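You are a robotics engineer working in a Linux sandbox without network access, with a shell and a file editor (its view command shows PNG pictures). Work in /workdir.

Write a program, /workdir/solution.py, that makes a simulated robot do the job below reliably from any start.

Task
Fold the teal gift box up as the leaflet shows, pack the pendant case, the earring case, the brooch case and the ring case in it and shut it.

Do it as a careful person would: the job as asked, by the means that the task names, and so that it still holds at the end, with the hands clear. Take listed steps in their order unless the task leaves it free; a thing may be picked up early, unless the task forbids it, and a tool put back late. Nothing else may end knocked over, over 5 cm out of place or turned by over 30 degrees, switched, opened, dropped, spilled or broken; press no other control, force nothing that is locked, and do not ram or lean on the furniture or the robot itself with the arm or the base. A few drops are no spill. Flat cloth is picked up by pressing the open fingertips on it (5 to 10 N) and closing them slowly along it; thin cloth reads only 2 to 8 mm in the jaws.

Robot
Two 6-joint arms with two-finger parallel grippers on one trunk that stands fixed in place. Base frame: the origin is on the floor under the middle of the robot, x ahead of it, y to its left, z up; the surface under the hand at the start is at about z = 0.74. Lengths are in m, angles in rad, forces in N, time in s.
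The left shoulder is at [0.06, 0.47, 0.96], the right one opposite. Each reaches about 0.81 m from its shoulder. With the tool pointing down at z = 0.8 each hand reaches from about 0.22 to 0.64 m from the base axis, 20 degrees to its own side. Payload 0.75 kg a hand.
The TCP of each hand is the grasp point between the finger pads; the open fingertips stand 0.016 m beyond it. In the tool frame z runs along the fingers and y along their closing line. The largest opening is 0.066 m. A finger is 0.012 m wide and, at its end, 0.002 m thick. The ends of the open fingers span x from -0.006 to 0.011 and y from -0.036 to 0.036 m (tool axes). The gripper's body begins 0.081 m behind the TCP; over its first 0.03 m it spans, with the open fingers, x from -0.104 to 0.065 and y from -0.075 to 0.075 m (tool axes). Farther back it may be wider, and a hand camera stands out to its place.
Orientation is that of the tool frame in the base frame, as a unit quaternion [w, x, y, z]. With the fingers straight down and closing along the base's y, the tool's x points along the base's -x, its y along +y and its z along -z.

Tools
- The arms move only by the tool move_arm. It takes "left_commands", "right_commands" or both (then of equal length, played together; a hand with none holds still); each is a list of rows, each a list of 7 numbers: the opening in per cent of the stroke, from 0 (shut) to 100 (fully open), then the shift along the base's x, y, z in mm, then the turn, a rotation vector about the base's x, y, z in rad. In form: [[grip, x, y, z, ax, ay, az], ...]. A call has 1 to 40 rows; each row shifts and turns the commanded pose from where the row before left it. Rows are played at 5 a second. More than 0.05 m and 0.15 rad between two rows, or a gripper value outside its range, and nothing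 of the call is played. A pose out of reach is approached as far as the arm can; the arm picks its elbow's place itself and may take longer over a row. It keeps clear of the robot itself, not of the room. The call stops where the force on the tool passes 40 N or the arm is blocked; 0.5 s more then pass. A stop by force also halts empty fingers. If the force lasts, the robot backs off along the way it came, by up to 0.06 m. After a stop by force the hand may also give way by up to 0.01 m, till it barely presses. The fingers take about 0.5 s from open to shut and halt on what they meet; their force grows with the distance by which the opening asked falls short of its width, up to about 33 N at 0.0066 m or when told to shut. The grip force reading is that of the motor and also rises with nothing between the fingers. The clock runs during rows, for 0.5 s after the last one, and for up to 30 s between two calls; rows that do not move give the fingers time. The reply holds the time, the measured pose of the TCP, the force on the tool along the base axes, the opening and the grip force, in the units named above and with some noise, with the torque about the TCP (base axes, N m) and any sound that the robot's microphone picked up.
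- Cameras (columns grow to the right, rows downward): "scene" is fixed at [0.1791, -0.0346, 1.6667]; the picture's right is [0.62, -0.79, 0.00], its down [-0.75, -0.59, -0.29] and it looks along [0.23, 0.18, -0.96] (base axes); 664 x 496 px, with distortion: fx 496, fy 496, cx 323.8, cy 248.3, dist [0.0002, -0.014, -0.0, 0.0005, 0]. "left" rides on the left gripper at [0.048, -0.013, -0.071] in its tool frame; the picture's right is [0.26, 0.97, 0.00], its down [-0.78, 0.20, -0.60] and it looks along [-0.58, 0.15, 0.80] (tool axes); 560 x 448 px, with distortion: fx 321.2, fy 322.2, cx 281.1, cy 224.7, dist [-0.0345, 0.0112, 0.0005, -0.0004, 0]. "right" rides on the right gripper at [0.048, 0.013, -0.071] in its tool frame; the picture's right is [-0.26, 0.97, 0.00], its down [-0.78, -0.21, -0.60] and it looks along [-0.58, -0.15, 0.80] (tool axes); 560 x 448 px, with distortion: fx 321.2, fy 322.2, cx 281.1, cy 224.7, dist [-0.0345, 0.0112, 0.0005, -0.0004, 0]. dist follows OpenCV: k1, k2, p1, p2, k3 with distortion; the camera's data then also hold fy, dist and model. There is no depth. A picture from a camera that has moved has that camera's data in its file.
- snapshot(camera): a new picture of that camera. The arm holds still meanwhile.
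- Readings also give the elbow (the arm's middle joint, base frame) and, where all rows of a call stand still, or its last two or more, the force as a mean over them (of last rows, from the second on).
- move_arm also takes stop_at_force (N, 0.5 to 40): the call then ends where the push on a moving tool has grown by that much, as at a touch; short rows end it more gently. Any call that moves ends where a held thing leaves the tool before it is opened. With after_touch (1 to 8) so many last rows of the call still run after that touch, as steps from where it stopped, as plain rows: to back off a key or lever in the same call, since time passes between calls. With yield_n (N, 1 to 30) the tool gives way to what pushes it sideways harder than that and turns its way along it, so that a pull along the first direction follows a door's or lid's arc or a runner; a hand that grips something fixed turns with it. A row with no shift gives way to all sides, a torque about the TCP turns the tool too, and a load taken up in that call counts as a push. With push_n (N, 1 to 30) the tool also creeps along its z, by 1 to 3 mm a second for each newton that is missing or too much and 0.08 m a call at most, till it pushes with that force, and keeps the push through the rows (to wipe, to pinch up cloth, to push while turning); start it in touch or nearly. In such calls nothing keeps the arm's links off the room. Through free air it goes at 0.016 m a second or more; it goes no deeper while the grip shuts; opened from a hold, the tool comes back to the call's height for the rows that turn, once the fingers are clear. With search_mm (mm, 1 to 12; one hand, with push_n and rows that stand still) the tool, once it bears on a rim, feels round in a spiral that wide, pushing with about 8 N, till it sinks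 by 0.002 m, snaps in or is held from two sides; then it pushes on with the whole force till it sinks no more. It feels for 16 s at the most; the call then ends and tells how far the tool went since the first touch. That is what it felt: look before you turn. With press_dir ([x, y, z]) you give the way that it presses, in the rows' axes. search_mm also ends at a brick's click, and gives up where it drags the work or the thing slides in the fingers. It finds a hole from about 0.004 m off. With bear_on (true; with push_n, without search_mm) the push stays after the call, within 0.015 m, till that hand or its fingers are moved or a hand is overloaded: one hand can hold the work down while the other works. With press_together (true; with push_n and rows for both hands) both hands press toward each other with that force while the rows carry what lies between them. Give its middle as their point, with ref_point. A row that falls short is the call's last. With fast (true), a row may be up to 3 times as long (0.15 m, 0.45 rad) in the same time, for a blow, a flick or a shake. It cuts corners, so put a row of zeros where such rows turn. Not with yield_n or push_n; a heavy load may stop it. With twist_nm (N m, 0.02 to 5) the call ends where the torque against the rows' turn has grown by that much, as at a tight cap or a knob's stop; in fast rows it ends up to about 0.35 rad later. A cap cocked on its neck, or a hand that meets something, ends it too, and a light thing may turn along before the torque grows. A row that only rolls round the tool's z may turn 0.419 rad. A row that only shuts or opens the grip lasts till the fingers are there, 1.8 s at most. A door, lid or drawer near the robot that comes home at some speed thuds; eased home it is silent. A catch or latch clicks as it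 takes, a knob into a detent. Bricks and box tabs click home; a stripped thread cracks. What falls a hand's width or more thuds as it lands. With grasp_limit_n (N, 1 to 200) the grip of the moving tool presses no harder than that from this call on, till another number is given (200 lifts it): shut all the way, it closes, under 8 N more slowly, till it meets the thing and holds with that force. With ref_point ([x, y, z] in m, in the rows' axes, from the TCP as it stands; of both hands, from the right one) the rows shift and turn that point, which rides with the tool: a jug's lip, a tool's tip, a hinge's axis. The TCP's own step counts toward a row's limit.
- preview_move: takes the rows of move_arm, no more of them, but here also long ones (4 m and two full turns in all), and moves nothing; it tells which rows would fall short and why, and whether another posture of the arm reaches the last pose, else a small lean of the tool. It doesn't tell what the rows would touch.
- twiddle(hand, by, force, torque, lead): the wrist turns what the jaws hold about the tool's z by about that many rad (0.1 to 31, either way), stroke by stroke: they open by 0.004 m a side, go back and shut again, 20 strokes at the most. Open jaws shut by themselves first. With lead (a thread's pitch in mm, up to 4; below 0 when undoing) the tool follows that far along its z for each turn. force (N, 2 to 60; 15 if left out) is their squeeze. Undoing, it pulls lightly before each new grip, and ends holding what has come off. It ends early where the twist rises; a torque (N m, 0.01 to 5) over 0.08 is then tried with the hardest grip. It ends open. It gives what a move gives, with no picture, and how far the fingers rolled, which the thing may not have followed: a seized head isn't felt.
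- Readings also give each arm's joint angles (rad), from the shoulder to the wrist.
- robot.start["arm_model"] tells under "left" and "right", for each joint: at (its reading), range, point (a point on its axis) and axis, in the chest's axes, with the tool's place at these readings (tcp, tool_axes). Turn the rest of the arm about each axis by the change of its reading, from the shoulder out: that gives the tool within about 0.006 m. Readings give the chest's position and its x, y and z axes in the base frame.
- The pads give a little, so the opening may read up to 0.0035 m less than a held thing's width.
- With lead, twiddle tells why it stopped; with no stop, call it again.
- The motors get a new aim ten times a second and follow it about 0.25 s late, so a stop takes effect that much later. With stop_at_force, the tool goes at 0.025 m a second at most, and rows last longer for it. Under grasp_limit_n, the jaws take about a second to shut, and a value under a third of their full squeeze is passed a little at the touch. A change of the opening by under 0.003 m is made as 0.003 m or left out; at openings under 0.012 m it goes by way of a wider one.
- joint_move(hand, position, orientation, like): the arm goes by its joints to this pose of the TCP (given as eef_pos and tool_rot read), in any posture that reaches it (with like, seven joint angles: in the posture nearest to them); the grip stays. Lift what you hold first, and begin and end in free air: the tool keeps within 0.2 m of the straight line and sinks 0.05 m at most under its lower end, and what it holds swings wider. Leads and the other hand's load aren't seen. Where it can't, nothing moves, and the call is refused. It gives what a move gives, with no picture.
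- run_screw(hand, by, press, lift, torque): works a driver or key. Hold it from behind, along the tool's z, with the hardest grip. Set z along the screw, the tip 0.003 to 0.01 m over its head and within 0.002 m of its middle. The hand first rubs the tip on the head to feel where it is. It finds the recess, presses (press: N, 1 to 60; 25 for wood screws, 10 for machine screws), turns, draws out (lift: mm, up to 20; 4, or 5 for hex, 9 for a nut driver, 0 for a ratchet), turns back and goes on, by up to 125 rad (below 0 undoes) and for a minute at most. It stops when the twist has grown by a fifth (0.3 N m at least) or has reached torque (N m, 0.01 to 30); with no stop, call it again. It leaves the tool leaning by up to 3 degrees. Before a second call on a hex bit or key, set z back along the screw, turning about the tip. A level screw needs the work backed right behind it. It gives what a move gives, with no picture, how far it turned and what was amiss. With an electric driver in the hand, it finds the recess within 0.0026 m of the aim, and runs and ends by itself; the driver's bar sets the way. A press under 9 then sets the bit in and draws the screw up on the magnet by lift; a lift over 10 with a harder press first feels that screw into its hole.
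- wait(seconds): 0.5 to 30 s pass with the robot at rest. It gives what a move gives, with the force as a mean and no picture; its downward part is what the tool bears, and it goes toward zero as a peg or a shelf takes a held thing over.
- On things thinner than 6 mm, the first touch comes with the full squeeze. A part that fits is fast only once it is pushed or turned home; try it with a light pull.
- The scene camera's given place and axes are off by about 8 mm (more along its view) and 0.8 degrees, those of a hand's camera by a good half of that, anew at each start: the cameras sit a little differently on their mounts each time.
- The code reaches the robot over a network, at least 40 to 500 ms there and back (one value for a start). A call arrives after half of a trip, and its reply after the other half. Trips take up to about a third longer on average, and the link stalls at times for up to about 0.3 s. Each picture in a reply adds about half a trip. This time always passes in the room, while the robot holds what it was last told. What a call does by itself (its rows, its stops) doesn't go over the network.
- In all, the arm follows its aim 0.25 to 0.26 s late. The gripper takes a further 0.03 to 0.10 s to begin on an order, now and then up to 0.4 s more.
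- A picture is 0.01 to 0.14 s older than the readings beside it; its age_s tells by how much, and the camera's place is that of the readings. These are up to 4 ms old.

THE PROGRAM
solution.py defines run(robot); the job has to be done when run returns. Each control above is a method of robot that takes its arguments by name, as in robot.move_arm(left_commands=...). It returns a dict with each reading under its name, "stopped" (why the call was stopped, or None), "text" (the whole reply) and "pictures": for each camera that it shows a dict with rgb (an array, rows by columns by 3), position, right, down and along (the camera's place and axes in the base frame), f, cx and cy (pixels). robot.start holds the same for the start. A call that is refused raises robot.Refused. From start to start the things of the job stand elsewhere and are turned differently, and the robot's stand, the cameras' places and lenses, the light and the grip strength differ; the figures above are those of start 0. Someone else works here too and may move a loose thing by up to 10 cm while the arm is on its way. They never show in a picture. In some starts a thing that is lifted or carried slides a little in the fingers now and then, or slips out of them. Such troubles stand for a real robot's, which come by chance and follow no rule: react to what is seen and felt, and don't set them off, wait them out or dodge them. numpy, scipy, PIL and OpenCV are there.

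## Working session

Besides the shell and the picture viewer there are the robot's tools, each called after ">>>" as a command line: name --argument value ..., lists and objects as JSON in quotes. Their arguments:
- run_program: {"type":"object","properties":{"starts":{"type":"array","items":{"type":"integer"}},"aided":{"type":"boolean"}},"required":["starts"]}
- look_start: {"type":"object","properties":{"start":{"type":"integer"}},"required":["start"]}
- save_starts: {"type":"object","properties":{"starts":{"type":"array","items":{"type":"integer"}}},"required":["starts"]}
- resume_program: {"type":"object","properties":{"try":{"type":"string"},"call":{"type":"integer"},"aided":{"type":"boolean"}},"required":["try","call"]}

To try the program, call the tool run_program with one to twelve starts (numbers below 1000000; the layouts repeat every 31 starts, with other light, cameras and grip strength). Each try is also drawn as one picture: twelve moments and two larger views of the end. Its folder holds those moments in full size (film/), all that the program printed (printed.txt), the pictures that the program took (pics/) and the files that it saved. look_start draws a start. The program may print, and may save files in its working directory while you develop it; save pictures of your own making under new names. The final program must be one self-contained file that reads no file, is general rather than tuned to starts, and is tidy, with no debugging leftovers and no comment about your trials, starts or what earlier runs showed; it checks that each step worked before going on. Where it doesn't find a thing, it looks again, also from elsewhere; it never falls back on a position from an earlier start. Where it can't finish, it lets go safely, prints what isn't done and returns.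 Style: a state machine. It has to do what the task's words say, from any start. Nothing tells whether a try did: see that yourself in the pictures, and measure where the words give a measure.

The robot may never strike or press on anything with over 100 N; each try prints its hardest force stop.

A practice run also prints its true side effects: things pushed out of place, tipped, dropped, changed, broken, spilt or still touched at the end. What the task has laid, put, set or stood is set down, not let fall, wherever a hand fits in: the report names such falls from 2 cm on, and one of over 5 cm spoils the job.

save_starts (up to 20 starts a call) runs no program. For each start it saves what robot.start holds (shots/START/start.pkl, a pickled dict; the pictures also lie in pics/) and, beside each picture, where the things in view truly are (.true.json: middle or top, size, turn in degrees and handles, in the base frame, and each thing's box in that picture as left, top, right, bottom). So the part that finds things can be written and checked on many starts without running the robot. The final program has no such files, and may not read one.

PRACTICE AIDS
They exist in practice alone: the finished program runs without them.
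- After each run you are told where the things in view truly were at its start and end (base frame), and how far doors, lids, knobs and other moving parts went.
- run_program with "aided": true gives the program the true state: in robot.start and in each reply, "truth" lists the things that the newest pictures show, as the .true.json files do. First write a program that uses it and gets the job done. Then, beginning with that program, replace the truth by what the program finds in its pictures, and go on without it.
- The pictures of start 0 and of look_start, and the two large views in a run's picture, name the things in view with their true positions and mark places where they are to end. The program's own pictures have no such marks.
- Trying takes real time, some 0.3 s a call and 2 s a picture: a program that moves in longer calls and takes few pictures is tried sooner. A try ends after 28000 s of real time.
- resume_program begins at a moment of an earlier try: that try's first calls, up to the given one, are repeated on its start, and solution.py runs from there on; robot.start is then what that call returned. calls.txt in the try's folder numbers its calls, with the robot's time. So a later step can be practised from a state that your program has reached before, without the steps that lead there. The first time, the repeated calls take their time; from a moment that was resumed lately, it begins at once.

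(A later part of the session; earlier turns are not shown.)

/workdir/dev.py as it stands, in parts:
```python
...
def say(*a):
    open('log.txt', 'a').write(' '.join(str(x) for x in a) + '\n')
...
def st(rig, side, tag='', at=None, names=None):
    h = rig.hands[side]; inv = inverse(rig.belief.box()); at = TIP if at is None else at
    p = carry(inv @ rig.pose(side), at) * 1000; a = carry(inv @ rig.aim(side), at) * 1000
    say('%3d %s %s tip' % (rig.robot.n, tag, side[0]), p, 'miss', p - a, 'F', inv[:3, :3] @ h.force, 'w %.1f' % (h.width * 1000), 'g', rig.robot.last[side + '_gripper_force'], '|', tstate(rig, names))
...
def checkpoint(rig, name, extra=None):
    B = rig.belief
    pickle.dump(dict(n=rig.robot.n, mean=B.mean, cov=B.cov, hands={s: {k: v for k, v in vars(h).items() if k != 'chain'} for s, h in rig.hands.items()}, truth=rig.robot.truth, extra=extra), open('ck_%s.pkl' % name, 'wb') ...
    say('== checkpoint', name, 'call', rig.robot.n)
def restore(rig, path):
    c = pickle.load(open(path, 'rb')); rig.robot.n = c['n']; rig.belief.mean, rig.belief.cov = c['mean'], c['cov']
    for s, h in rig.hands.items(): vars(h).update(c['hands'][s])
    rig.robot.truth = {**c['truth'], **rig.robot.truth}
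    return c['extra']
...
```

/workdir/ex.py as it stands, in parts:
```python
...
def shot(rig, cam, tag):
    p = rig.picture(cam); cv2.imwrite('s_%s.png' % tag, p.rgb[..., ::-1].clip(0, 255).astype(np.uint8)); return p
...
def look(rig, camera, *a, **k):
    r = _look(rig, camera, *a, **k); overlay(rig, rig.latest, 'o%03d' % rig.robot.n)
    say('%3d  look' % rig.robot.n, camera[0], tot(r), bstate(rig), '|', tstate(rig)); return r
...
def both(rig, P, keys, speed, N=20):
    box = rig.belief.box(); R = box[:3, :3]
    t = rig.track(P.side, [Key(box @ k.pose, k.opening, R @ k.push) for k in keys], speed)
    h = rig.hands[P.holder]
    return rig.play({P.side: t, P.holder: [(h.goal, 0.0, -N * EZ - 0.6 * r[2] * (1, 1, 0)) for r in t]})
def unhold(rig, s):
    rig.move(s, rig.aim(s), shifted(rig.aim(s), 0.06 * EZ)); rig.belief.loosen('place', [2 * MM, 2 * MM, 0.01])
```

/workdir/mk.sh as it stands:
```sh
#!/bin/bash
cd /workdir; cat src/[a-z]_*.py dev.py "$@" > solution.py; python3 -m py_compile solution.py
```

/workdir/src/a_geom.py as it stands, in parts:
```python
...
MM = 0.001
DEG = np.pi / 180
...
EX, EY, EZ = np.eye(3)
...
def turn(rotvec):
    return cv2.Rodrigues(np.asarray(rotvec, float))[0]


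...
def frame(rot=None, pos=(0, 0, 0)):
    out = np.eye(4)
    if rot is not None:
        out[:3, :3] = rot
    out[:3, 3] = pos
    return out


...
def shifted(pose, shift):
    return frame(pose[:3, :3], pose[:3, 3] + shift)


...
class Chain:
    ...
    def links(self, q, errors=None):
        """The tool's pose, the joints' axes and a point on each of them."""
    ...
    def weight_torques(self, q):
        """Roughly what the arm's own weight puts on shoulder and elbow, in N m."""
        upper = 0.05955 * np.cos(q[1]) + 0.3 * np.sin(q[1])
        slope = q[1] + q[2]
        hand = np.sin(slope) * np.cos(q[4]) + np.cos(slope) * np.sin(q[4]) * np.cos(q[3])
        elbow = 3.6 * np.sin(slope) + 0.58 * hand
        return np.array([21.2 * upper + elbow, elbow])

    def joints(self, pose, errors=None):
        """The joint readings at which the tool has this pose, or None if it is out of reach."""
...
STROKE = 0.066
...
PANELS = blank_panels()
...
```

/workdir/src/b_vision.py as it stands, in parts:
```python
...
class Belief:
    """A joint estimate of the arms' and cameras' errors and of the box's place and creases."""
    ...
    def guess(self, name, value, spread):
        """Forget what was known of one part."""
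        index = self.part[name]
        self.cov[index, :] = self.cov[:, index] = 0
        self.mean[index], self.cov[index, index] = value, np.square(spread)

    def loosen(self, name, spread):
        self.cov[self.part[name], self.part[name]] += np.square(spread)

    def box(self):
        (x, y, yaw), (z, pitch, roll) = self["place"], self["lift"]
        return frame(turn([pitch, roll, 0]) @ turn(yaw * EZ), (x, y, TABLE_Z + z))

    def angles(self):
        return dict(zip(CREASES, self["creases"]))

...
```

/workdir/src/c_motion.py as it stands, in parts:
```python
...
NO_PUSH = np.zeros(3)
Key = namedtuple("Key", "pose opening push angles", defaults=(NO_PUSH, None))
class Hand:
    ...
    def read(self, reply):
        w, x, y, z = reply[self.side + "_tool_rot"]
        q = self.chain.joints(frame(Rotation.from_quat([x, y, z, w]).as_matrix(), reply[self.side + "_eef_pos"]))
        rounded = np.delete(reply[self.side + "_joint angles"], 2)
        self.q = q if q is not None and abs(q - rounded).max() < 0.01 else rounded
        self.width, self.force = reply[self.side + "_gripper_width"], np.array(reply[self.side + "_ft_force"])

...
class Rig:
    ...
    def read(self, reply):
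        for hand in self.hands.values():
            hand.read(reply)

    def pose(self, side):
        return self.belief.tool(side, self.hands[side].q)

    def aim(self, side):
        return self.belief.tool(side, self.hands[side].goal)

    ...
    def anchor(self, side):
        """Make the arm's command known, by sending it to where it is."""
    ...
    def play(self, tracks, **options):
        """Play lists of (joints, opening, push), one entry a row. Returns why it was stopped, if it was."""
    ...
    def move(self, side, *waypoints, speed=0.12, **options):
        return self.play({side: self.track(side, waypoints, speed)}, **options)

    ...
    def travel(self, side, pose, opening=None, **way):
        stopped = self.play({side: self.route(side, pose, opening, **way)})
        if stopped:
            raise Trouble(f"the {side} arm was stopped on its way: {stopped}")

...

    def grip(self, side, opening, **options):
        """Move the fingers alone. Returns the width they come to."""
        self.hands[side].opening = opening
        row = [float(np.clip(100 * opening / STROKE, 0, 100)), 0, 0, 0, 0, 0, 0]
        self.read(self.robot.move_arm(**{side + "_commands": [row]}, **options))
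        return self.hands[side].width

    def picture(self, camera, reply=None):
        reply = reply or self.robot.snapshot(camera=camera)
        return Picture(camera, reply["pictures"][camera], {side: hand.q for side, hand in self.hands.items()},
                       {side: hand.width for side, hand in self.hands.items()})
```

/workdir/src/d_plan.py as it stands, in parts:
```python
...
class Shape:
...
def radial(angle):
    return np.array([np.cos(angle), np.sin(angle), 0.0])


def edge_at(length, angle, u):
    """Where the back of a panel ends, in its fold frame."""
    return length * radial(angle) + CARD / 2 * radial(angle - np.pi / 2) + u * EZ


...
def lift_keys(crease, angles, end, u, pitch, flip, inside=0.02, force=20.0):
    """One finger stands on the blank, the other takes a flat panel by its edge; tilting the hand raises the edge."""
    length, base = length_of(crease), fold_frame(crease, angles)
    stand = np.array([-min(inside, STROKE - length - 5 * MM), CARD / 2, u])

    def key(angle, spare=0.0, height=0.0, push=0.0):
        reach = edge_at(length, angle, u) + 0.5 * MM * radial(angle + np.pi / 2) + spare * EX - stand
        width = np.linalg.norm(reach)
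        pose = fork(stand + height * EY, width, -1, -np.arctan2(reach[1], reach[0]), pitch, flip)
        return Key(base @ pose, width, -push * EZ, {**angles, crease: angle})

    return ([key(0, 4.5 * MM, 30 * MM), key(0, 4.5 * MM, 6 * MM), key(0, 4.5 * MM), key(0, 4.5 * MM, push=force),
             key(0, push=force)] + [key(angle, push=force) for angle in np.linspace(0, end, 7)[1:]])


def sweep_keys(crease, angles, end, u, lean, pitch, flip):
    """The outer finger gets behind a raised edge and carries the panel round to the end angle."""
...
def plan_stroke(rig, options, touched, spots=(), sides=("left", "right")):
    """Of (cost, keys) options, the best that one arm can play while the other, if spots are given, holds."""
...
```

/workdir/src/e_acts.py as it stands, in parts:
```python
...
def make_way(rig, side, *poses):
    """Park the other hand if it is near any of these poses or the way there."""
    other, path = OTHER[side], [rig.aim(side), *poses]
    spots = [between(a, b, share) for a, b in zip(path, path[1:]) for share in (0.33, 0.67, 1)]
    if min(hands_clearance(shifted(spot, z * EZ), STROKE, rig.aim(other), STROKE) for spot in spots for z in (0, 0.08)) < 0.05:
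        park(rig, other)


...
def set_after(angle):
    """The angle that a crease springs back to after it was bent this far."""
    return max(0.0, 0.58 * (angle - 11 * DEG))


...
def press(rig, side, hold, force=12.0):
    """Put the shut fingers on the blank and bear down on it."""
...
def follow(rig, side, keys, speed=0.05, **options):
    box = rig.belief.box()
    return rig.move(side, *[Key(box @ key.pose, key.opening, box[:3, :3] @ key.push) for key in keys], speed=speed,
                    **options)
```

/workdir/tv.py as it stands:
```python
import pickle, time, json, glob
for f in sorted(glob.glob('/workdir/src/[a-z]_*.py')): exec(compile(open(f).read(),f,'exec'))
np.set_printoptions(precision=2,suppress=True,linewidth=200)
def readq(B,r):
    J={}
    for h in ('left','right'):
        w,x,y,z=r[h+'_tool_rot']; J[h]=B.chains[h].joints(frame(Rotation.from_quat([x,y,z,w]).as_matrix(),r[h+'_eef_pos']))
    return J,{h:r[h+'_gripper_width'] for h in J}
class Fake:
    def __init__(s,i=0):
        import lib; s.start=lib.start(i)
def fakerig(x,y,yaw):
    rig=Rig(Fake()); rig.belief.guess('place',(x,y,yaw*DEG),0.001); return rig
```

>>> resume_program --try "016_start14" --call 27 --aided true

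```text
start 14: the program ran to its end; ended at 146 s after 23 calls; force stops 1, the hardest at 40 N; side effects: none; picture: runs/023_start14/film.png
truly, at the start (base frame, m): teal gift box middle [0.374, 0.113, 0.741], turned -55.0 degrees; pendant case middle [0.412, -0.235, 0.752], turned 6.0 degrees; teal gift box inside top [0.376, 0.114, 0.743], turned -55.0 degrees; earring case middle [0.494, -0.232, 0.752], turned -4.0 degrees; brooch case middle [0.409, -0.155, 0.752], turned -1.0 degrees; ring case middle [0.491, -0.152, 0.752], turned 10.0 degrees; order tray middle [0.451, -0.193, 0.744], turned 2.0 degrees; polishing cloth middle [0.458, -0.447, 0.756], its own corners [[0.374, -0.413, 0.741], [0.354, -0.495, 0.742], [0.524, -0.445, 0.741], [0.495, -0.322, 0.741]], 32% lying open; teal gift box front wall middle [0.303, 0.063, 0.741], turned to -0.0 degrees (shut 90.0, open 0.0); teal gift box wall top middle [0.284, 0.05, 0.741], turned to -0.0 degrees (shut 90.0, open 0.0); teal gift box inner wall middle [0.265, 0.037, 0.741], turned to 0.0 degrees (shut 90.0, open 0.0); teal gift box left front ear middle [0.241, 0.15, 0.741], turned to -0.0 degrees (shut 90.0, open 0.0); teal gift box left side middle [0.313, 0.2, 0.741], turned to 0.0 degrees (shut 90.0, open 0.0); teal gift box right front ear middle [0.363, -0.025, 0.741], turned to -0.0 degrees (shut 90.0, open 0.0); teal gift box right side middle [0.435, 0.026, 0.741], turned to 0.0 degrees (shut 90.0, open 0.0); teal gift box back wall middle [0.445, 0.163, 0.741], turned to -0.0 degrees (shut 90.0, open 0.0)
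truly, at the end (base frame, m): teal gift box middle [0.349, 0.161, 0.741], turned -60.0 degrees; pendant case middle [0.412, -0.235, 0.752], turned 6.0 degrees; teal gift box inside top [0.35, 0.162, 0.743], turned -60.0 degrees; earring case middle [0.494, -0.232, 0.752], turned -4.0 degrees; brooch case middle [0.409, -0.155, 0.752], turned -1.0 degrees; ring case middle [0.491, -0.152, 0.752], turned 10.0 degrees; teal gift box right side middle [0.402, 0.068, 0.741], turned to -0.0 degrees (shut 90.0, open 0.0); teal gift box right back ear middle [0.477, 0.112, 0.742], turned to 0.6 degrees (shut 90.0, open 0.0); teal gift box right front ear middle [0.326, 0.024, 0.742], turned to 0.2 degrees (shut 90.0, open 0.0); teal gift box right lid wing middle [0.545, 0.163, 0.742], turned to 0.0 degrees (shut 90.0, open 0.0); teal gift box back wall middle [0.424, 0.204, 0.741], turned to 0.0 degrees (shut 90.0, open 0.0); teal gift box front wall middle [0.274, 0.117, 0.742], turned to 0.0 degrees (shut 90.0, open 0.0); polishing cloth middle [0.458, -0.447, 0.756], its own corners [[0.374, -0.413, 0.741], [0.354, -0.495, 0.742], [0.524, -0.445, 0.741], [0.495, -0.322, 0.741]], 32% lying open; teal gift box wall top middle [0.254, 0.105, 0.742], turned to -0.0 degrees (shut 90.0, open 0.0); teal gift box inner wall middle [0.234, 0.094, 0.742], turned to -0.0 degrees (shut 90.0, open 0.0); order tray middle [0.451, -0.193, 0.744], turned 2.0 degrees
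truly, parts that move: teal gift box front wall turns from 90 (shut) to 0 (open) degrees: -0 at the start, -0 to 0.2 on the way, 0 at the end; teal gift box wall top turns from 90 (shut) to 0 (open) degrees: -0 at the start, -0 to -0 on the way, -0 at the end; teal gift box inner wall turns from 90 (shut) to 0 (open) degrees: 0 at the start, 0 to 0 on the way, -0 at the end; teal gift box left front ear turns from 90 (shut) to 0 (open) degrees: -0 at the start, -0 to -0 on the way, -0 at the end; teal gift box left side turns from 90 (shut) to 0 (open) degrees: 0 at the start, 0 to 45.1 on the way, 17.6 at the end; teal gift box right front ear turns from 90 (shut) to 0 (open) degrees: -0 at the start, -0 to 0.2 on the way, 0.2 at the end; teal gift box right side turns from 90 (shut) to 0 (open) degrees: 0 at the start, -0.1 to 0 on the way, -0 at the end; teal gift box back wall turns from 90 (shut) to 0 (open) degrees: -0 at the start, -0 to 0.2 on the way, 0 at the end
```

```bash
cd /workdir && ./L
```

```text
/workdir/runs/023_start14/
plan left side left [ 0.  0. -1.] [-99.3   4.   17.7]
 30  look l 118/121 box 374 111 y-55.3  | box 374 113 741 y-55 t0
 31 down l tip [-99.7  -0.2   1.7] miss [-1.  -0.2 -0.1] F [-2.7 -1.1 18.7] w 65.8 g 0.1 | box 374 113 741 y-55 t0
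 32 near l tip [-98.   -0.1   1.6] miss [-1.6 -0.1 -0.2] F [-11.1  -2.5  19.9] w 59.1 g 0.0 | box 373 114 741 y-55 t0
 33 shut l tip [-96.8   0.4   1.7] miss [-0.4  0.4 -0.1] F [-9.3 -3.  17.4] w 58.5 g 9.7 | box 374 114 741 y-55 t0
 34 to 15 l tip [-96.2   0.3   7. ] miss [-0.3  0.3  0. ] F [-7.  -1.8 16.9] w 58.0 g 9.2 | box 374 114 741 y-55 t0 Ls 15
 35 to 30 l tip [-94.5   0.1  12.1] miss [-0.5  0.1  0.2] F [-7.4 -0.6 16.2] w 56.3 g 9.9 | box 374 114 741 y-55 t0 Ls 30
 36 to 45 l tip [-91.6   0.2  16.4] miss [-0.7  0.2  0.3] F [-10.5  -1.3  19.6] w 52.9 g 9.6 | box 374 114 741 y-55 t0 Ls 45
   ! 37 move_arm stopped in row 1 (left hand): the force on the tool passed its limit at 40 N (the readings are from after the stop); the commanded pose is now the measured one ['stopped in row 1 (lef
 37 open l tip [-93.    0.4  18.9] miss [-2.1  0.4  2.8] F [ 1.  1. -1.] w 59.9 g 0.3 | box 376 111 741 y-55 t0 Ls 18
 39  look l 122/124 box 378 109 y-55.5 Ls 16~1 | box 377 110 741 y-55 t0 Ls 18
plan right side left [-0.  0. -1.] [99.3 -4.  17.7]
 41  look l 89/97 box 377 109 y-55.5 Ls 17~1 | box 377 110 741 y-55 t0 Ls 18? RB 1
 42 down l tip [95.8  0.6  2.4] miss [-2.9  0.6  0.7] F [ 2.6 -0.6 11.7] w 65.5 g 0.1 | box 377 110 741 y-55 t0 Ls 18 RB 1
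 43 near l tip [94.8  0.3  2.4] miss [-1.7  0.3  0.7] F [13.9  1.9  0.4] w 60.5 g 0.8 | box 377 111 742 y-55 t0 Ls 18 RB 1
 44 shut l tip [93.1 -0.   3.7] miss [-3.3 -0.   2. ] F [-3.8 -1.1 -0.1] w 0.0 g 20.0 | box 361 138 742 y-59 t0 Ls 18? RB 1
 45 to 15 l tip [89.6 -0.2  3.1] miss [-6.3 -0.2 -3.9] F [10.4  1.5 -0.6] w 0.0 g 20.8 | box 359 141 742 y-59 t0 Ls 18? RB 1
 46 to 30 l tip [84.2 -0.2  3.5] miss [-9.8 -0.2 -8.3] F [ 8.6  0.9 -2.2] w 0.0 g 20.1 | box 357 145 742 y-59 t0 Ls 18? RB 1
 47 to 45 l tip [80.2 -0.   5. ] miss [-10.8  -0.  -11.1] F [ 6.1  0.6 -3.6] w 0.0 g 19.8 | box 357 145 742 y-59 t0 Ls 18? RB 1
 48 open l tip [86.5  0.6 18. ] miss [-4.4  0.6  1.9] F [5.8 0.  1. ] w 65.5 g 0.0 | box 349 160 741 y-60 t0 Ls 18? RB 1
 50  look l 43/43 box 350 159 y-60.2 Ls 17~1 Rs 3~3 | box 349 161 741 y-60 t0 Ls 18? RB 1
== checkpoint lifted call 50
```

```bash
cd /workdir && cat > e7.py <<'EOF'
def lift1(rig, c, end=45 * DEG, us=(0, -35, 35), F=12, sides=('left', 'right'), inside=0.02):
    B = rig.belief; A = B.angles()
    opts = [(abs(p) / 50 + abs(u - us[0]) / 500, lift_keys(c, A, end, u * MM, p * DEG, f, inside, 0.0)) for u in us for p in (0, -15, 15, -30, 30) for f in (1, -1)]
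    P = plan_stroke(rig, opts, [n for n in PANELS if abs(A.get(n, 0)) < 5 * DEG], sides=sides); K = P.keys; s = P.side
    say('plan', c, s, K[3].pose[:3, 2], K[3].pose[:3, 3] * 1000)
    make_way(rig, s, B.box() @ K[0].pose)
    rig.travel(s, B.box() @ K[0].pose, K[0].opening); look(rig, s)
    follow(rig, s, K[1:3], 0.03); st(rig, s, 'down')
    o = dict(push_n=16, press_dir=[0, 0, -1], bear_on=True)
    h = rig.hands[s]
    rig.play({s: [(h.goal, h.opening)] * 3}, **o); st(rig, s, 'press')
    follow(rig, s, K[4:5], 0.005, **o); st(rig, s, 'near')
    rig.grip(s, 0.0, grasp_limit_n=F, **o); st(rig, s, 'shut')
    for part in (K[5:7], K[7:9], K[9:11]):
        follow(rig, s, [k._replace(opening=0.0) for k in part], 0.015, **o); st(rig, s, 'to %.0f' % (part[-1].angles[c] / DEG))
    follow(rig, s, [k._replace(opening=0.0) for k in K[9:6:-1]], 0.03, **o); st(rig, s, 'back')
    k = K[7]
    rig.move(s, Key(shifted(rig.aim(s), 0.001 * EZ), 0.0)); st(rig, s, 'unload')
    rig.grip(s, STROKE, grasp_limit_n=200); st(rig, s, 'open')
    rig.move(s, shifted(rig.aim(s), 0.05 * EZ)); st(rig, s, 'up'); rig.anchor(s)
    B.loosen("place", [6 * MM, 6 * MM, 0.03]); B.guess(c, set_after(end), 8 * DEG); look(rig, s, [c])
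def test(rig):
    restore(rig, '/workdir/runs/016_start14/ck_cal.pkl')
    lift1(rig, 'left side'); lift1(rig, 'right side'); checkpoint(rig, 'lifted')
EOF
./mk.sh ex.py e7.py
```

```text
(no output)
```

>>> resume_program --try "016_start14" --call 27 --aided true

```text
start 14: the program ran to its end; ended at 155 s after 32 calls; force stops 0; side effects: none; picture: runs/024_start14/film.png
truly, at the start (base frame, m): teal gift box middle [0.374, 0.113, 0.741], turned -55.0 degrees; pendant case middle [0.412, -0.235, 0.752], turned 6.0 degrees; teal gift box inside top [0.376, 0.114, 0.743], turned -55.0 degrees; earring case middle [0.494, -0.232, 0.752], turned -4.0 degrees; brooch case middle [0.409, -0.155, 0.752], turned -1.0 degrees; ring case middle [0.491, -0.152, 0.752], turned 10.0 degrees; order tray middle [0.451, -0.193, 0.744], turned 2.0 degrees; polishing cloth middle [0.458, -0.447, 0.756], its own corners [[0.374, -0.413, 0.741], [0.354, -0.495, 0.742], [0.524, -0.445, 0.741], [0.495, -0.322, 0.741]], 32% lying open; teal gift box front wall middle [0.303, 0.063, 0.741], turned to -0.0 degrees (shut 90.0, open 0.0); teal gift box wall top middle [0.284, 0.05, 0.741], turned to -0.0 degrees (shut 90.0, open 0.0); teal gift box inner wall middle [0.265, 0.037, 0.741], turned to 0.0 degrees (shut 90.0, open 0.0); teal gift box left front ear middle [0.241, 0.15, 0.741], turned to -0.0 degrees (shut 90.0, open 0.0); teal gift box left side middle [0.313, 0.2, 0.741], turned to 0.0 degrees (shut 90.0, open 0.0); teal gift box right front ear middle [0.363, -0.025, 0.741], turned to -0.0 degrees (shut 90.0, open 0.0); teal gift box right side middle [0.435, 0.026, 0.741], turned to 0.0 degrees (shut 90.0, open 0.0); teal gift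 box back wall middle [0.445, 0.163, 0.741], turned to -0.0 degrees (shut 90.0, open 0.0)
truly, at the end (base frame, m): teal gift box middle [0.379, 0.119, 0.741], turned -53.0 degrees; pendant case middle [0.412, -0.235, 0.752], turned 6.0 degrees; teal gift box inside top [0.38, 0.12, 0.743], turned -53.0 degrees; earring case middle [0.494, -0.232, 0.752], turned -4.0 degrees; brooch case middle [0.409, -0.155, 0.752], turned -1.0 degrees; ring case middle [0.491, -0.152, 0.752], turned 10.0 degrees; teal gift box right front ear middle [0.372, -0.019, 0.746], turned to 0.1 degrees (shut 90.0, open 0.0); teal gift box right side middle [0.443, 0.034, 0.746], turned to 12.7 degrees (shut 90.0, open 0.0); teal gift box front wall middle [0.31, 0.067, 0.742], turned to 0.2 degrees (shut 90.0, open 0.0); teal gift box wall top middle [0.291, 0.053, 0.742], turned to -0.0 degrees (shut 90.0, open 0.0); teal gift box inner wall middle [0.272, 0.039, 0.742], turned to -0.0 degrees (shut 90.0, open 0.0); teal gift box back wall middle [0.449, 0.171, 0.742], turned to 0.0 degrees (shut 90.0, open 0.0); order tray middle [0.451, -0.193, 0.744], turned 2.0 degrees; folded work t-shirt middle [0.422, 0.541, 0.769], turned -89.0 degrees; folded work t-shirt middle [0.428, 0.533, 0.749], turned -91.0 degrees; teal gift box left side middle [0.316, 0.203, 0.747], turned to 16.9 degrees (shut 90.0, open 0.0)
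truly, parts that move: teal gift box front wall turns from 90 (shut) to 0 (open) degrees: -0 at the start, -0 to 0.3 on the way, 0.2 at the end; teal gift box wall top turns from 90 (shut) to 0 (open) degrees: -0 at the start, -0 to -0 on the way, -0 at the end; teal gift box inner wall turns from 90 (shut) to 0 (open) degrees: 0 at the start, 0 to 0 on the way, -0 at the end; teal gift box left front ear turns from 90 (shut) to 0 (open) degrees: -0 at the start, -0 to -0 on the way, -0 at the end; teal gift box left side turns from 90 (shut) to 0 (open) degrees: 0 at the start, 0 to 40.6 on the way, 16.9 at the end; teal gift box right front ear turns from 90 (shut) to 0 (open) degrees: -0 at the start, -0 to 0.1 on the way, 0.1 at the end; teal gift box right side turns from 90 (shut) to 0 (open) degrees: 0 at the start, 0 to 34 on the way, 12.7 at the end; teal gift box back wall turns from 90 (shut) to 0 (open) degrees: -0 at the start, -0 to 0.2 on the way, 0 at the end
```

```bash
cd /workdir && ./L 330
```

```text
/workdir/runs/024_start14/
plan left side left [ 0.  0. -1.] [-99.3   4.   17.7]
 30  look l 118/120 box 374 111 y-55.3  | box 374 113 741 y-55 t0
 31 down l tip [-98.9   0.4   3. ] miss [-0.2  0.4  1.2] F [0.3 1.1 1.7] w 66.1 g 0.1 | box 374 113 741 y-55 t0
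 32 press l tip [-99.    0.8   1.5] miss [-0.3  0.8 -0.2] F [-7.7 -1.7 34.6] w 66.1 g 0.3 | box 374 113 741 y-55 t0
 33 near l tip [-95.4   0.7   1.9] miss [1.  0.7 0.2] F [-5.6 -0.2  1.9] w 59.9 g 0.7 | box 375 113 742 y-55 t0
 34 shut l tip [-95.3   0.8   1.7] miss [ 1.1  0.8 -0. ] F [-9.6 -1.6 15.8] w 54.6 g 10.0 | box 377 111 741 y-55 t0
 35 to 15 l tip [-92.2   1.2   6.3] miss [ 3.7  1.2 -0.7] F [-10.3   0.1  18.8] w 53.2 g 10.1 | box 379 109 741 y-55 t0 Ls 13
 36 to 30 l tip [-90.7   0.8  10.8] miss [ 3.3  0.8 -1. ] F [-9.  -0.5 18.9] w 51.8 g 9.6 | box 379 109 741 y-55 t0 Ls 27
 37 to 45 l tip [-88.7   0.9  15. ] miss [ 2.2  0.9 -1.1] F [-9.6 -1.  17.2] w 49.3 g 8.4 | box 379 109 741 y-55 t0 Ls 41
 38 back l tip [-89.6   1.6   7.8] miss [ 5.5  1.6 -1.7] F [-4.4 -0.2 19.3] w 48.4 g 12.7 | box 381 105 741 y-55 t0 Ls 18
 39 unload l tip [-89.7   1.6   7.6] miss [ 5.5  1.6 -2.9] F [-0.3 -0.9 15.2] w 48.2 g 12.8 | box 381 105 741 y-55 t0 Ls 17
 40 open l tip [-89.5   1.9   9.4] miss [ 5.7  1.9 -1.1] F [-1.4 -0.5 13.8] w 65.0 g 0.0 | box 387 99 741 y-55 t0 Ls 17
 41 up l tip [-96.8   1.1  41.8] miss [ -1.7   1.1 -18.7] F [-1.   0.2 -3.3] w 66.1 g 0.0 | box 385 100 741 y-55 t0 Ls 17
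 43  look l 114/116 box 387 99 y-54.9 Ls 16~1 | box 385 100 741 y-55 t0 Ls 17
plan right side right [-0.   0.3 -1. ] [ 99.3 -43.   17.5]
 46  look r 84/93 box 386 98 y-54.8 Ls 17~1 | box 385 100 741 y-55 t0 Ls 17
 47 down r tip [ 98.6 -34.9   4.9] miss [-0.1  0.1  1.9] F [-0.7  2.2  1.9] w 66.1 g 0.1 | box 385 100 741 y-55 t0 Ls 17
 48 press r tip [ 97.8 -33.    3.3] miss [-0.9  2.   0.2] F [  4.1 -12.8  19.9] w 66.1 g 0.0 | box 387 102 741 y-55 t0 Ls 17
 49 near r tip [ 98.  -32.3   3.3] miss [1.5 2.7 0.3] F [  8.3 -18.7  16.6] w 60.8 g 2.9 | box 388 100 741 y-54 t0 Ls 17
 50 shut r tip [ 98.4 -26.2   3.4] miss [1.9 8.8 0.4] F [ 2.7 -1.  11.2] w 47.6 g 10.1 | box 387 106 741 y-53 t0 Ls 17?
 51 to 15 r tip [ 97.4 -25.2   7.7] miss [ 1.5  9.8 -0.6] F [  7.4 -13.1  18.4] w 46.8 g 10.0 | box 388 107 741 y-53 t0 Ls 17 Rs 12
 52 to 30 r tip [ 95.6 -25.3  12. ] miss [ 1.6  9.7 -1.1] F [  5.6 -10.2  16.7] w 45.9 g 9.0 | box 388 107 741 y-53 t0 Ls 17 Rs 25
 53 to 45 r tip [ 96.8 -24.8  15.1] miss [ 5.9 10.2 -2.1] F [ 7.6 -7.7 15.3] w 40.6 g 7.4 | box 388 108 741 y-53 t0 Ls 17 Rs 34
 54 back r tip [ 97.4 -21.2   9.2] miss [ 2.3 13.8 -1.5] F [ 0.8  1.3 15.8] w 36.7 g 9.6 | box 386 113 742 y-51 t0 Ls 17? Rs 15
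 55 unload r tip [ 97.3 -21.1   9.3] miss [ 2.2 13.9 -2.5] F [ 0.8  2.4 15.2] w 36.7 g 9.9 | box 386 113 742 y-51 t0 Ls 17? Rs 15
 56 open r tip [101.9 -18.4  12.7] miss [ 6.8 16.6  1. ] F [1.6 0.5 2.9] w 65.8 g 0.0 | box 385 121 741 y-52 t0 Ls 17? Rs 13
 57 up r tip [ 98.9 -33.5  24.3] miss [  3.9   1.5 -37.4] F [-2.2  5.4 -2.7] w 66.1 g 0.1 | box 379 119 741 y-53 t0 Ls 17? Rs 13
 59  look r 64/72 box 379 116 y-53.4 Ls 17~1 Rs 12~1 | box 379 119 741 y-53 t0 Ls 17? Rs 13
== checkpoint lifted call 59
```

```bash
cd /workdir && cat > t7.py <<'EOF'
exec(open('tv.py').read())
import sys
B=Belief(); run=sys.argv[1]; want=list(map(int,sys.argv[2:]))
calls=pickle.load(open(f'runs/{run}/calls.pkl','rb'))
c=pickle.load(open(f'runs/016_start14/ck_cal.pkl','rb')); cmd={s:c['hands'][s]['command'] for s in ('left','right')}
np.set_printoptions(precision=1)
for n,name,kw,r in calls:
    if name=='joint_move':
        w,x,y,z=kw['orientation']; cmd[kw['hand']]=frame(Rotation.from_quat([x,y,z,w]).as_matrix(),kw['position'])
    if name!='move_arm': continue
    J,_=readq(B,r)
    for s in ('left','right'):
        if s+'_commands' not in kw: continue
        for row in kw[s+'_commands']:
            cmd[s]=frame(turn(row[4:])@cmd[s][:3,:3],cmd[s][:3,3]+np.array(row[1:4])*MM)
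        ch=B.chains[s]; qc=ch.joints(cmd[s]); q=J[s]
        T,ax,pt=ch.links(q); Jv=np.cross(ax,T[:3,3]-pt)
        tau=Jv@np.array(r[s+'_ft_force'])+ax@np.array(r[s+'_ft_torque'])
        if n in want: print(n,s[0],'q',(q*1000).round(0),'q-qc',(q-qc)*1000,'tau',tau,'W',ch.weight_torques(q),'F',r[s+'_ft_force'],r[s+'_ft_torque'])
EOF
python3 t7.py 023_start14 29 31 32 33 34 35 36 40 42 43 44 45
```

```text
29 l q [ 828.  404. 2018.  -53.  679. 1434.] q-qc [ 3.3 -1.9 -2.2 -4.8  7.6  9.7] tau [-0.2 -0.4 -0.4 -0.  -0.   0. ] W [6.1 2.4] F [0.8, -0.3, 1.1] [0.07, 0.09, 0.01]
31 l q [ 825.  485. 2026.  -45.  591. 1417.] q-qc [  1.1 -22.9  -4.8   1.9   2.3  -3.3] tau [ 0.2 -6.7 -2.5  0.1  0.2  0. ] W [6.2 2.1] F [-2.4, 1.6, 18.7] [-0.22, -0.12, 0.03]
32 l q [ 826.  488. 2019.  -44.  595. 1417.] q-qc [ -0.2 -22.6   8.3   1.5   3.6  -4.3] tau [ 0.3 -5.9  0.7  0.1  1.5  0. ] W [6.3 2.2] F [-8.4, 7.7, 19.9] [-0.51, -0.38, -0.01]
33 l q [ 825.  491. 2014.  -44.  598. 1412.] q-qc [ -1.1 -20.4   3.1   1.8   6.5  -9.4] tau [ 0.7 -5.1  0.5  0.2  1.3 -0. ] W [6.3 2.2] F [-7.8, 5.9, 17.4] [-0.48, -0.21, -0.06]
34 l q [ 840.  559. 1854.  -82.  858. 1454.] q-qc [ -3.9 -22.1   7.9   2.8  -5.  -12. ] tau [ 0.4 -5.8 -0.6  0.1  1.1 -0.1] W [6.8 2.3] F [-5.5, 4.7, 16.9] [-0.59, -0.38, -0.12]
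35 l q [ 852.  659. 1667. -101. 1128. 1477.] q-qc [ -3.1 -18.8   3.9   0.4   7.   -8.5] tau [-0.2 -5.4 -0.2 -0.1  1.9  0. ] W [7.3 2.4] F [-4.7, 5.7, 16.2] [-0.46, -0.28, -0.02]
36 l q [ 862.  780. 1465. -114. 1388. 1488.] q-qc [ -3.3 -18.7   6.1  -0.5   9.4  -6.4] tau [-0.2 -6.   0.8 -0.1  3.4  0. ] W [7.9 2.5] F [-7.1, 7.9, 19.6] [-0.28, -0.16, 0.02]
40 l q [  888.  1107.   600.   -62.  1481. -1656.] q-qc [ -6.3  18.1 -76.3   4.   75.9  -4.1] tau [ 0.1 -1.5 -1.1  0.  -0.3  0. ] W [9.8 3.5] F [1.5, -2.1, 2.2] [0.1, 0.13, 0.03]
42 l q [  893.  1172.   624.   -65.  1419. -1654.] q-qc [ -3.2   2.8 -76.9  -3.2  72.4  -6.2] tau [ 0.5 -7.7 -4.4  0.  -0.8  0.1] W [9.8 3.5] F [1.0, -2.5, 11.7] [-0.35, -0.29, 0.03]
43 l q [  893.  1164.   640.   -65.  1411. -1653.] q-qc [ -2.4  51.2 -83.6  -2.8  72.7  -5. ] tau [-0.3 -3.2 -3.9 -0.2 -2.9 -0. ] W [9.8 3.5] F [9.4, -10.4, 0.4] [-0.06, -0.06, -0.01]
44 l q [  893.  1165.   634.   -62.  1425. -1656.] q-qc [ -2.9  51.9 -89.1  -0.2  87.   -8.5] tau [0.4 0.7 0.9 0.1 0.6 0.1] W [9.8 3.5] F [-3.1, 2.5, -0.1] [-0.09, -0.13, 0.04]
45 l q [  885.   963.  1045.   -41.  1054. -1665.] q-qc [  0.3  38.4 -52.2  -1.7  68.4   0.2] tau [-0.3 -1.7 -3.1 -0.2 -1.9  0. ] W [9.3 3.3] F [7.1, -7.7, -0.6] [0.13, 0.04, 0.01]
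```

```bash
cd /workdir && python3 - <<'EOF'
p='src/d_plan.py'; s=open(p).read()
s=s.replace('''        reach = edge_at(length, angle, u) + 0.5 * MM * radial(angle + np.pi / 2) + spare * EX - stand
        width = np.linalg.norm(reach)''','''        reach = edge_at(length, angle, u) + 0.5 * MM * radial(angle + np.pi / 2) - stand
        width = min(np.linalg.norm(reach) + spare, STROKE)''')
s=s.replace('''for angle in np.linspace(0, end, 7)[1:]])
''','''for angle in np.linspace(0, end, 7)[1:]]
            + [key(end, STROKE, push=0.7 * force), key(end, STROKE), key(end, STROKE, 30 * MM)])
''')
open(p,'w').write(s)
p='src/c_motion.py'; s=open(p).read()
a=s.index("    def grip("); b=s.index("    def picture(")
s=s[:a]+'''    def grip(self, side, opening, **options):
        """Move the fingers alone. Returns the width they come to."""
        hand = self.hands[side]
        self.play({side: [(hand.goal, opening, hand.push)]}, **options)
        return hand.width

'''+s[b:]
open(p,'w').write(s)
EOF
cat >> ex.py <<'EOF'
def lift1(rig, c, end=50 * DEG, us=(0, -35, 35), F=12, sides=('left', 'right'), inside=0.02, N=20.0):
    B = rig.belief; A = B.angles()
    opts = [(abs(p) / 50 + abs(u - us[0]) / 500, lift_keys(c, A, end, u * MM, p * DEG, f, inside, N)) for u in us for p in (0, -15, 15, -30, 30) for f in (1, -1)]
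    P = plan_stroke(rig, opts, [n for n in PANELS if abs(A.get(n, 0)) < 5 * DEG], sides=sides); K = P.keys; s = P.side
    say('plan', c, s, K[3].pose[:3, 2], K[3].pose[:3, 3] * 1000)
    make_way(rig, s, B.box() @ K[0].pose)
    rig.travel(s, B.box() @ K[0].pose, K[0].opening); look(rig, s)
    follow(rig, s, K[1:5], 0.025)
    rig.grip(s, 0.0, grasp_limit_n=F); st(rig, s, 'shut')
    follow(rig, s, [k._replace(opening=0.0) for k in K[5:11]], 0.02); st(rig, s, 'up')
    rig.hands[s].opening = rig.hands[s].width
    follow(rig, s, K[11:], 0.04, grasp_limit_n=200)
    B.loosen("place", [6 * MM, 6 * MM, 0.03]); B.guess(c, set_after(end), 8 * DEG); look(rig, s, [c])
def sweep(rig, c, spots, end=172 * DEG, us=(0, -30, 30), touched=(), N=15, keep=False):
    B = rig.belief; A = B.angles(); opts = []
    for u, l, p, f in product(us, (20, 35), (-30, -15, 0, 15, 30), (1, -1)):
        opts.append((abs(p) / 100 + abs(u - us[0]) / 500, sweep_keys(c, A, end, u * MM, l * DEG, p * DEG, f)))
    P = plan_stroke(rig, opts, [c, *touched], spots); K = P.keys; s = P.side; n = len(K)
    say('plan', c, s, K[3].pose[:3, 2], K[3].pose[:3, 3] * 1000, P.hold[:3, 3] * 1000, P.hold[:3, 2])
    press(rig, P.holder, P.hold, N); st(rig, P.holder, 'hold')
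    rig.travel(s, B.box() @ K[0].pose, K[0].opening); look(rig, s)
    for part in (K[1:6], K[6:n - 7], K[n - 7:n - 5], K[n - 5:n - 3], K[n - 3:]):
        both(rig, P, part, 0.03, N); st(rig, s, 'to %.0f' % (part[-1].angles[c] / DEG))
    shot(rig, 'scene', c[0] + 'over')
    back = [k._replace(push=NO_PUSH) for k in K[:1:-1] if k.angles[c] > set_after(end) - 20 * DEG]
    both(rig, P, back, 0.08, N); st(rig, s, 'back')
    rig.move(s, shifted(rig.aim(s), 0.05 * EZ)); B.guess(c, set_after(end), 8 * DEG); B.loosen('place', [2 * MM, 2 * MM, 0.01]); look(rig, s, [c])
    unhold(rig, P.holder)
EOF
cat > e7.py <<'EOF'
def test(rig):
    restore(rig, '/workdir/runs/016_start14/ck_cal.pkl')
    lift1(rig, 'left side'); lift1(rig, 'right side'); checkpoint(rig, 'lifted')
    for c, s in (('left side', 1), ('right side', -1)):
        sweep(rig, c, [np.array([s * x, y, 3]) * MM for x in (50, 30, 10) for y in (0, -40, 40)])
        checkpoint(rig, c[0])
EOF
./mk.sh ex.py e7.py
```

```text
(no output)
```

>>> resume_program --try "016_start14" --call 27 --aided true

```text
start 14: the program ran to its end; ended at 210 s after 47 calls; force stops 1, the hardest at 40 N; side effects: none; picture: runs/025_start14/film.png
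truly, at the start (base frame, m): teal gift box middle [0.374, 0.113, 0.741], turned -55.0 degrees; pendant case middle [0.412, -0.235, 0.752], turned 6.0 degrees; teal gift box inside top [0.376, 0.114, 0.743], turned -55.0 degrees; earring case middle [0.494, -0.232, 0.752], turned -4.0 degrees; brooch case middle [0.409, -0.155, 0.752], turned -1.0 degrees; ring case middle [0.491, -0.152, 0.752], turned 10.0 degrees; order tray middle [0.451, -0.193, 0.744], turned 2.0 degrees; polishing cloth middle [0.458, -0.447, 0.756], its own corners [[0.374, -0.413, 0.741], [0.354, -0.495, 0.742], [0.524, -0.445, 0.741], [0.495, -0.322, 0.741]], 32% lying open; teal gift box front wall middle [0.303, 0.063, 0.741], turned to -0.0 degrees (shut 90.0, open 0.0); teal gift box wall top middle [0.284, 0.05, 0.741], turned to -0.0 degrees (shut 90.0, open 0.0); teal gift box inner wall middle [0.265, 0.037, 0.741], turned to 0.0 degrees (shut 90.0, open 0.0); teal gift box left front ear middle [0.241, 0.15, 0.741], turned to -0.0 degrees (shut 90.0, open 0.0); teal gift box left side middle [0.313, 0.2, 0.741], turned to 0.0 degrees (shut 90.0, open 0.0); teal gift box right front ear middle [0.363, -0.025, 0.741], turned to -0.0 degrees (shut 90.0, open 0.0); teal gift box right side middle [0.435, 0.026, 0.741], turned to 0.0 degrees (shut 90.0, open 0.0); teal gift box back wall middle [0.445, 0.163, 0.741], turned to -0.0 degrees (shut 90.0, open 0.0)
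truly, at the end (base frame, m): teal gift box middle [0.38, 0.113, 0.742], turned -56.0 degrees; pendant case middle [0.412, -0.235, 0.752], turned 6.0 degrees; teal gift box inside top [0.382, 0.114, 0.743], turned -56.0 degrees; earring case middle [0.494, -0.232, 0.752], turned -4.0 degrees; brooch case middle [0.409, -0.155, 0.752], turned -1.0 degrees; ring case middle [0.491, -0.152, 0.752], turned 10.0 degrees; teal gift box left side middle [0.331, 0.187, 0.761], turned to 81.7 degrees (shut 90.0, open 0.0); teal gift box left back ear middle [0.399, 0.239, 0.76], turned to -12.1 degrees (shut 90.0, open 0.0); teal gift box right side middle [0.431, 0.037, 0.761], turned to 77.1 degrees (shut 90.0, open 0.0); teal gift box back wall middle [0.453, 0.161, 0.742], turned to 0.0 degrees (shut 90.0, open 0.0); teal gift box right front ear middle [0.361, -0.015, 0.76], turned to -10.4 degrees (shut 90.0, open 0.0); teal gift box right back ear middle [0.504, 0.082, 0.76], turned to -10.4 degrees (shut 90.0, open 0.0); teal gift box front wall middle [0.308, 0.065, 0.742], turned to 0.1 degrees (shut 90.0, open 0.0); teal gift box left front ear middle [0.255, 0.143, 0.76], turned to -12.1 degrees (shut 90.0, open 0.0); teal gift box lid middle [0.52, 0.206, 0.742], turned to -0.1 degrees (shut 90.0, open 0.0); teal gift box left lid wing middle [0.469, 0.288, 0.742], turned to 0.0 degrees (shut 90.0, open 0.0)
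truly, parts that move: teal gift box front wall turns from 90 (shut) to 0 (open) degrees: -0 at the start, -0 to 0.3 on the way, 0.1 at the end; teal gift box wall top turns from 90 (shut) to 0 (open) degrees: -0 at the start, -0 to -0 on the way, -0 at the end; teal gift box inner wall turns from 90 (shut) to 0 (open) degrees: 0 at the start, 0 to 0 on the way, -0 at the end; teal gift box left front ear turns from 90 (shut) to 0 (open) degrees: -0 at the start, -27.9 to -0 on the way, -12.1 at the end; teal gift box left side turns from 90 (shut) to 0 (open) degrees: 0 at the start, 0 to 146.8 on the way, 81.7 at the end; teal gift box right front ear turns from 90 (shut) to 0 (open) degrees: -0 at the start, -18.2 to -0 on the way, -10.4 at the end; teal gift box right side turns from 90 (shut) to 0 (open) degrees: 0 at the start, 0 to 143.8 on the way, 77.1 at the end; teal gift box back wall turns from 90 (shut) to 0 (open) degrees: -0 at the start, -0 to 0.2 on the way, 0 at the end
```

```bash
cd /workdir && ./L 230
```

```text
/workdir/runs/025_start14/
plan left side left [ 0.  0. -1.] [-99.4   4.   17.6]
 30  look l 119/121 box 374 111 y-55.3  | box 374 113 741 y-55 t0
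 32 shut l tip [-97.5  -0.3   1.8] miss [-1.1 -0.3  0. ] F [-5.1 -2.4 21.2] w 57.7 g 9.4 | box 374 114 741 y-55 t0
 33 up l tip [-91.8  -0.8  17.1] miss [-2.1 -0.8 -0.2] F [-11.8  -0.9  20.3] w 50.7 g 8.7 | box 374 114 741 y-55 t0 Ls 49
 35  look l 104/105 box 379 109 y-55.1 Ls 19~1 | box 378 109 741 y-55 t0 Ls 20
plan right side left [-0.  0. -1.] [ 99.4 -39.   17.6]
 37  look l 71/79 box 379 108 y-55.1 Ls 19~1 | box 378 109 741 y-55 t0 Ls 20?
 39 shut l tip [ 96.9 -34.4   1.2] miss [ 0.4  0.6 -0.5] F [10.9  0.7  7.9] w 59.9 g 9.9 | box 379 108 741 y-55 t0 Ls 20 Rs 1
 40 up l tip [ 82.3 -33.3   7.7] miss [-7.4  1.7 -9.6] F [ 3.7 -0.5  3.2] w 16.5 g 0.0 | box 381 106 741 y-54 t0 Ls 20 Rs 7
 42  look l 66/73 box 378 110 y-55.4 Ls 19~1 Rs 6~1 | box 378 113 742 y-55 t0 Ls 20 Rs 7
== checkpoint lifted call 42
plan left side left [ 0.3 -0.3 -0.9] [-107.6    8.    29.4] [ 56.3 -44.2  17.3] [-0.5  0.3 -0.8]
 45 hold r tip [ 47.  -43.7   3.5] miss [ 0.6  0.1 -0.6] F [ 4.6 -9.9 16.3] w 0.0 g 26.1 | box 378 113 741 y-55 t0 Ls 20 Rs 7
 47  look l 67/68 box 378 112 y-55.0 Ls 20~0 Rs 6~1 | box 378 113 741 y-55 t0 Ls 20 Rs 7
 48 to 52 l tip [-92.8   2.7  26.3] miss [ 0.3  2.7 -1.4] F [-3.7  0.3 -6.5] w 30.2 g 2.2 | box 379 114 742 y-55 t0 Ls 51 Rs 7
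 49 to 96 l tip [-72.4   3.5  35. ] miss [-0.9  3.5 -1. ] F [-9.1 -0.6  0.6] w 30.2 g 1.8 | box 379 114 741 y-56 t0 Ls 90 Rs 7
 50 to 117 l tip [-61.1   3.3  33. ] miss [-0.   3.3 -0.6] F [-9.6 -0.4  1.1] w 30.2 g 2.2 | box 379 114 741 y-56 t0 Ls 115 Rs 7
 51 to 139 l tip [-53.    3.5  27.7] miss [-0.8  3.5  0.2] F [-11.5   0.1   7.3] w 30.2 g 2.4 | box 379 114 741 y-56 t0 Ls 136 Rs 7 LB -2
   ! 52 move_arm stopped in row 3 (left hand): the force on the tool passed its limit at 40 N (the readings are from after the stop); the commanded pose is now the measured one ['stopped in row 3 (left hand): the force on the tool
 54 to 172 l tip [-49.2   3.6  24.4] miss [-0.1 -0.1  0.4] F [-3.8  0.1  7. ] w 30.0 g 1.5 | box 380 113 741 y-56 t0 Ls 146 Rs 7 LB -28
 56 back l tip [-80.5  -0.6  34.7] miss [ 1.4 -0.6  0.4] F [ 4.6  0.8 -2.9] w 29.7 g 0.0 | box 381 112 741 y-56 t0 Ls 82 Rs 7 LF -12 LB -12
 58  look l 107/123 box 383 111 y-56.2 Ls 82~1 Rs 6~0 | box 381 112 741 y-56 t0 Ls 82 Rs 7 LF -12 LB -12
== checkpoint l call 59
plan right side right [-0.6  0.3 -0.8] [115.8 -30.3  26.8] [-51.   43.9  19. ] [ 0. -0. -1.]
 62 hold l tip [-50.1  38.8   3.3] miss [-0.1 -1.2  0.3] F [-1.5 -0.4 18. ] w 0.0 g 26.1 | box 381 111 741 y-56 t0 Ls 82 Rs 7 LF -12 LB -12
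 64  look r 108/114 box 380 109 y-56.4 Ls 82~1 Rs 6~0 | box 381 111 741 y-56 t0 Ls 82 Rs 7 LF -12 LB -12
 65 to 37 r tip [109.1 -27.9  22.5] miss [10.   2.1 -2.6] F [ 6.8 -1.2 -4.5] w 31.1 g 3.6 | box 381 111 741 y-56 t0 Ls 82 Rs 23 LF -12 LB -12
 66 to 99 r tip [ 72.1 -29.3  40.8] miss [0.4 0.7 1.5] F [ 6.7 -6.4  4.1] w 30.2 g 1.0 | box 380 112 741 y-56 t0 Ls 82 Rs 96 LF -12? LB -12
 67 to 120 r tip [ 62.1 -29.2  37.7] miss [0.2 0.8 1.2] F [ 5.  -5.8  5.3] w 30.2 g 1.0 | box 380 112 741 y-56 t0 Ls 82 Rs 117 LF -12? LB -12
 68 to 141 r tip [ 54.6 -29.3  32.9] miss [1.  0.7 2.5] F [ 5.2 -5.3  5.7] w 30.0 g 0.1 | box 380 112 741 y-56 t0 Ls 82 Rs 134 LF -12? LB -12
 69 to 172 r tip [ 51.5 -28.5  29.4] miss [ 4.8  1.5 11.9] F [ 10.5 -18.1  20.4] w 29.4 g 0.0 | box 380 112 741 y-56 t0 Ls 82 Rs 143 LF -12? RF -16 LB -12 RB -16
 71 back r tip [ 80.6 -30.5  37.7] miss [-1.1 -0.5 -0.6] F [-1.3  8.  -3.4] w 30.0 g 0.2 | box 381 112 741 y-56 t0 Ls 82 Rs 79 LF -12? RF -10 LB -12 RB -10
 73  look r 82/107 box 381 109 y-56.4 Ls 82~0 Rs 78~1 | box 381 112 741 y-56 t0 Ls 82 Rs 77 LF -12 RF -10 LB -12 RB -10
== checkpoint r call 74
```

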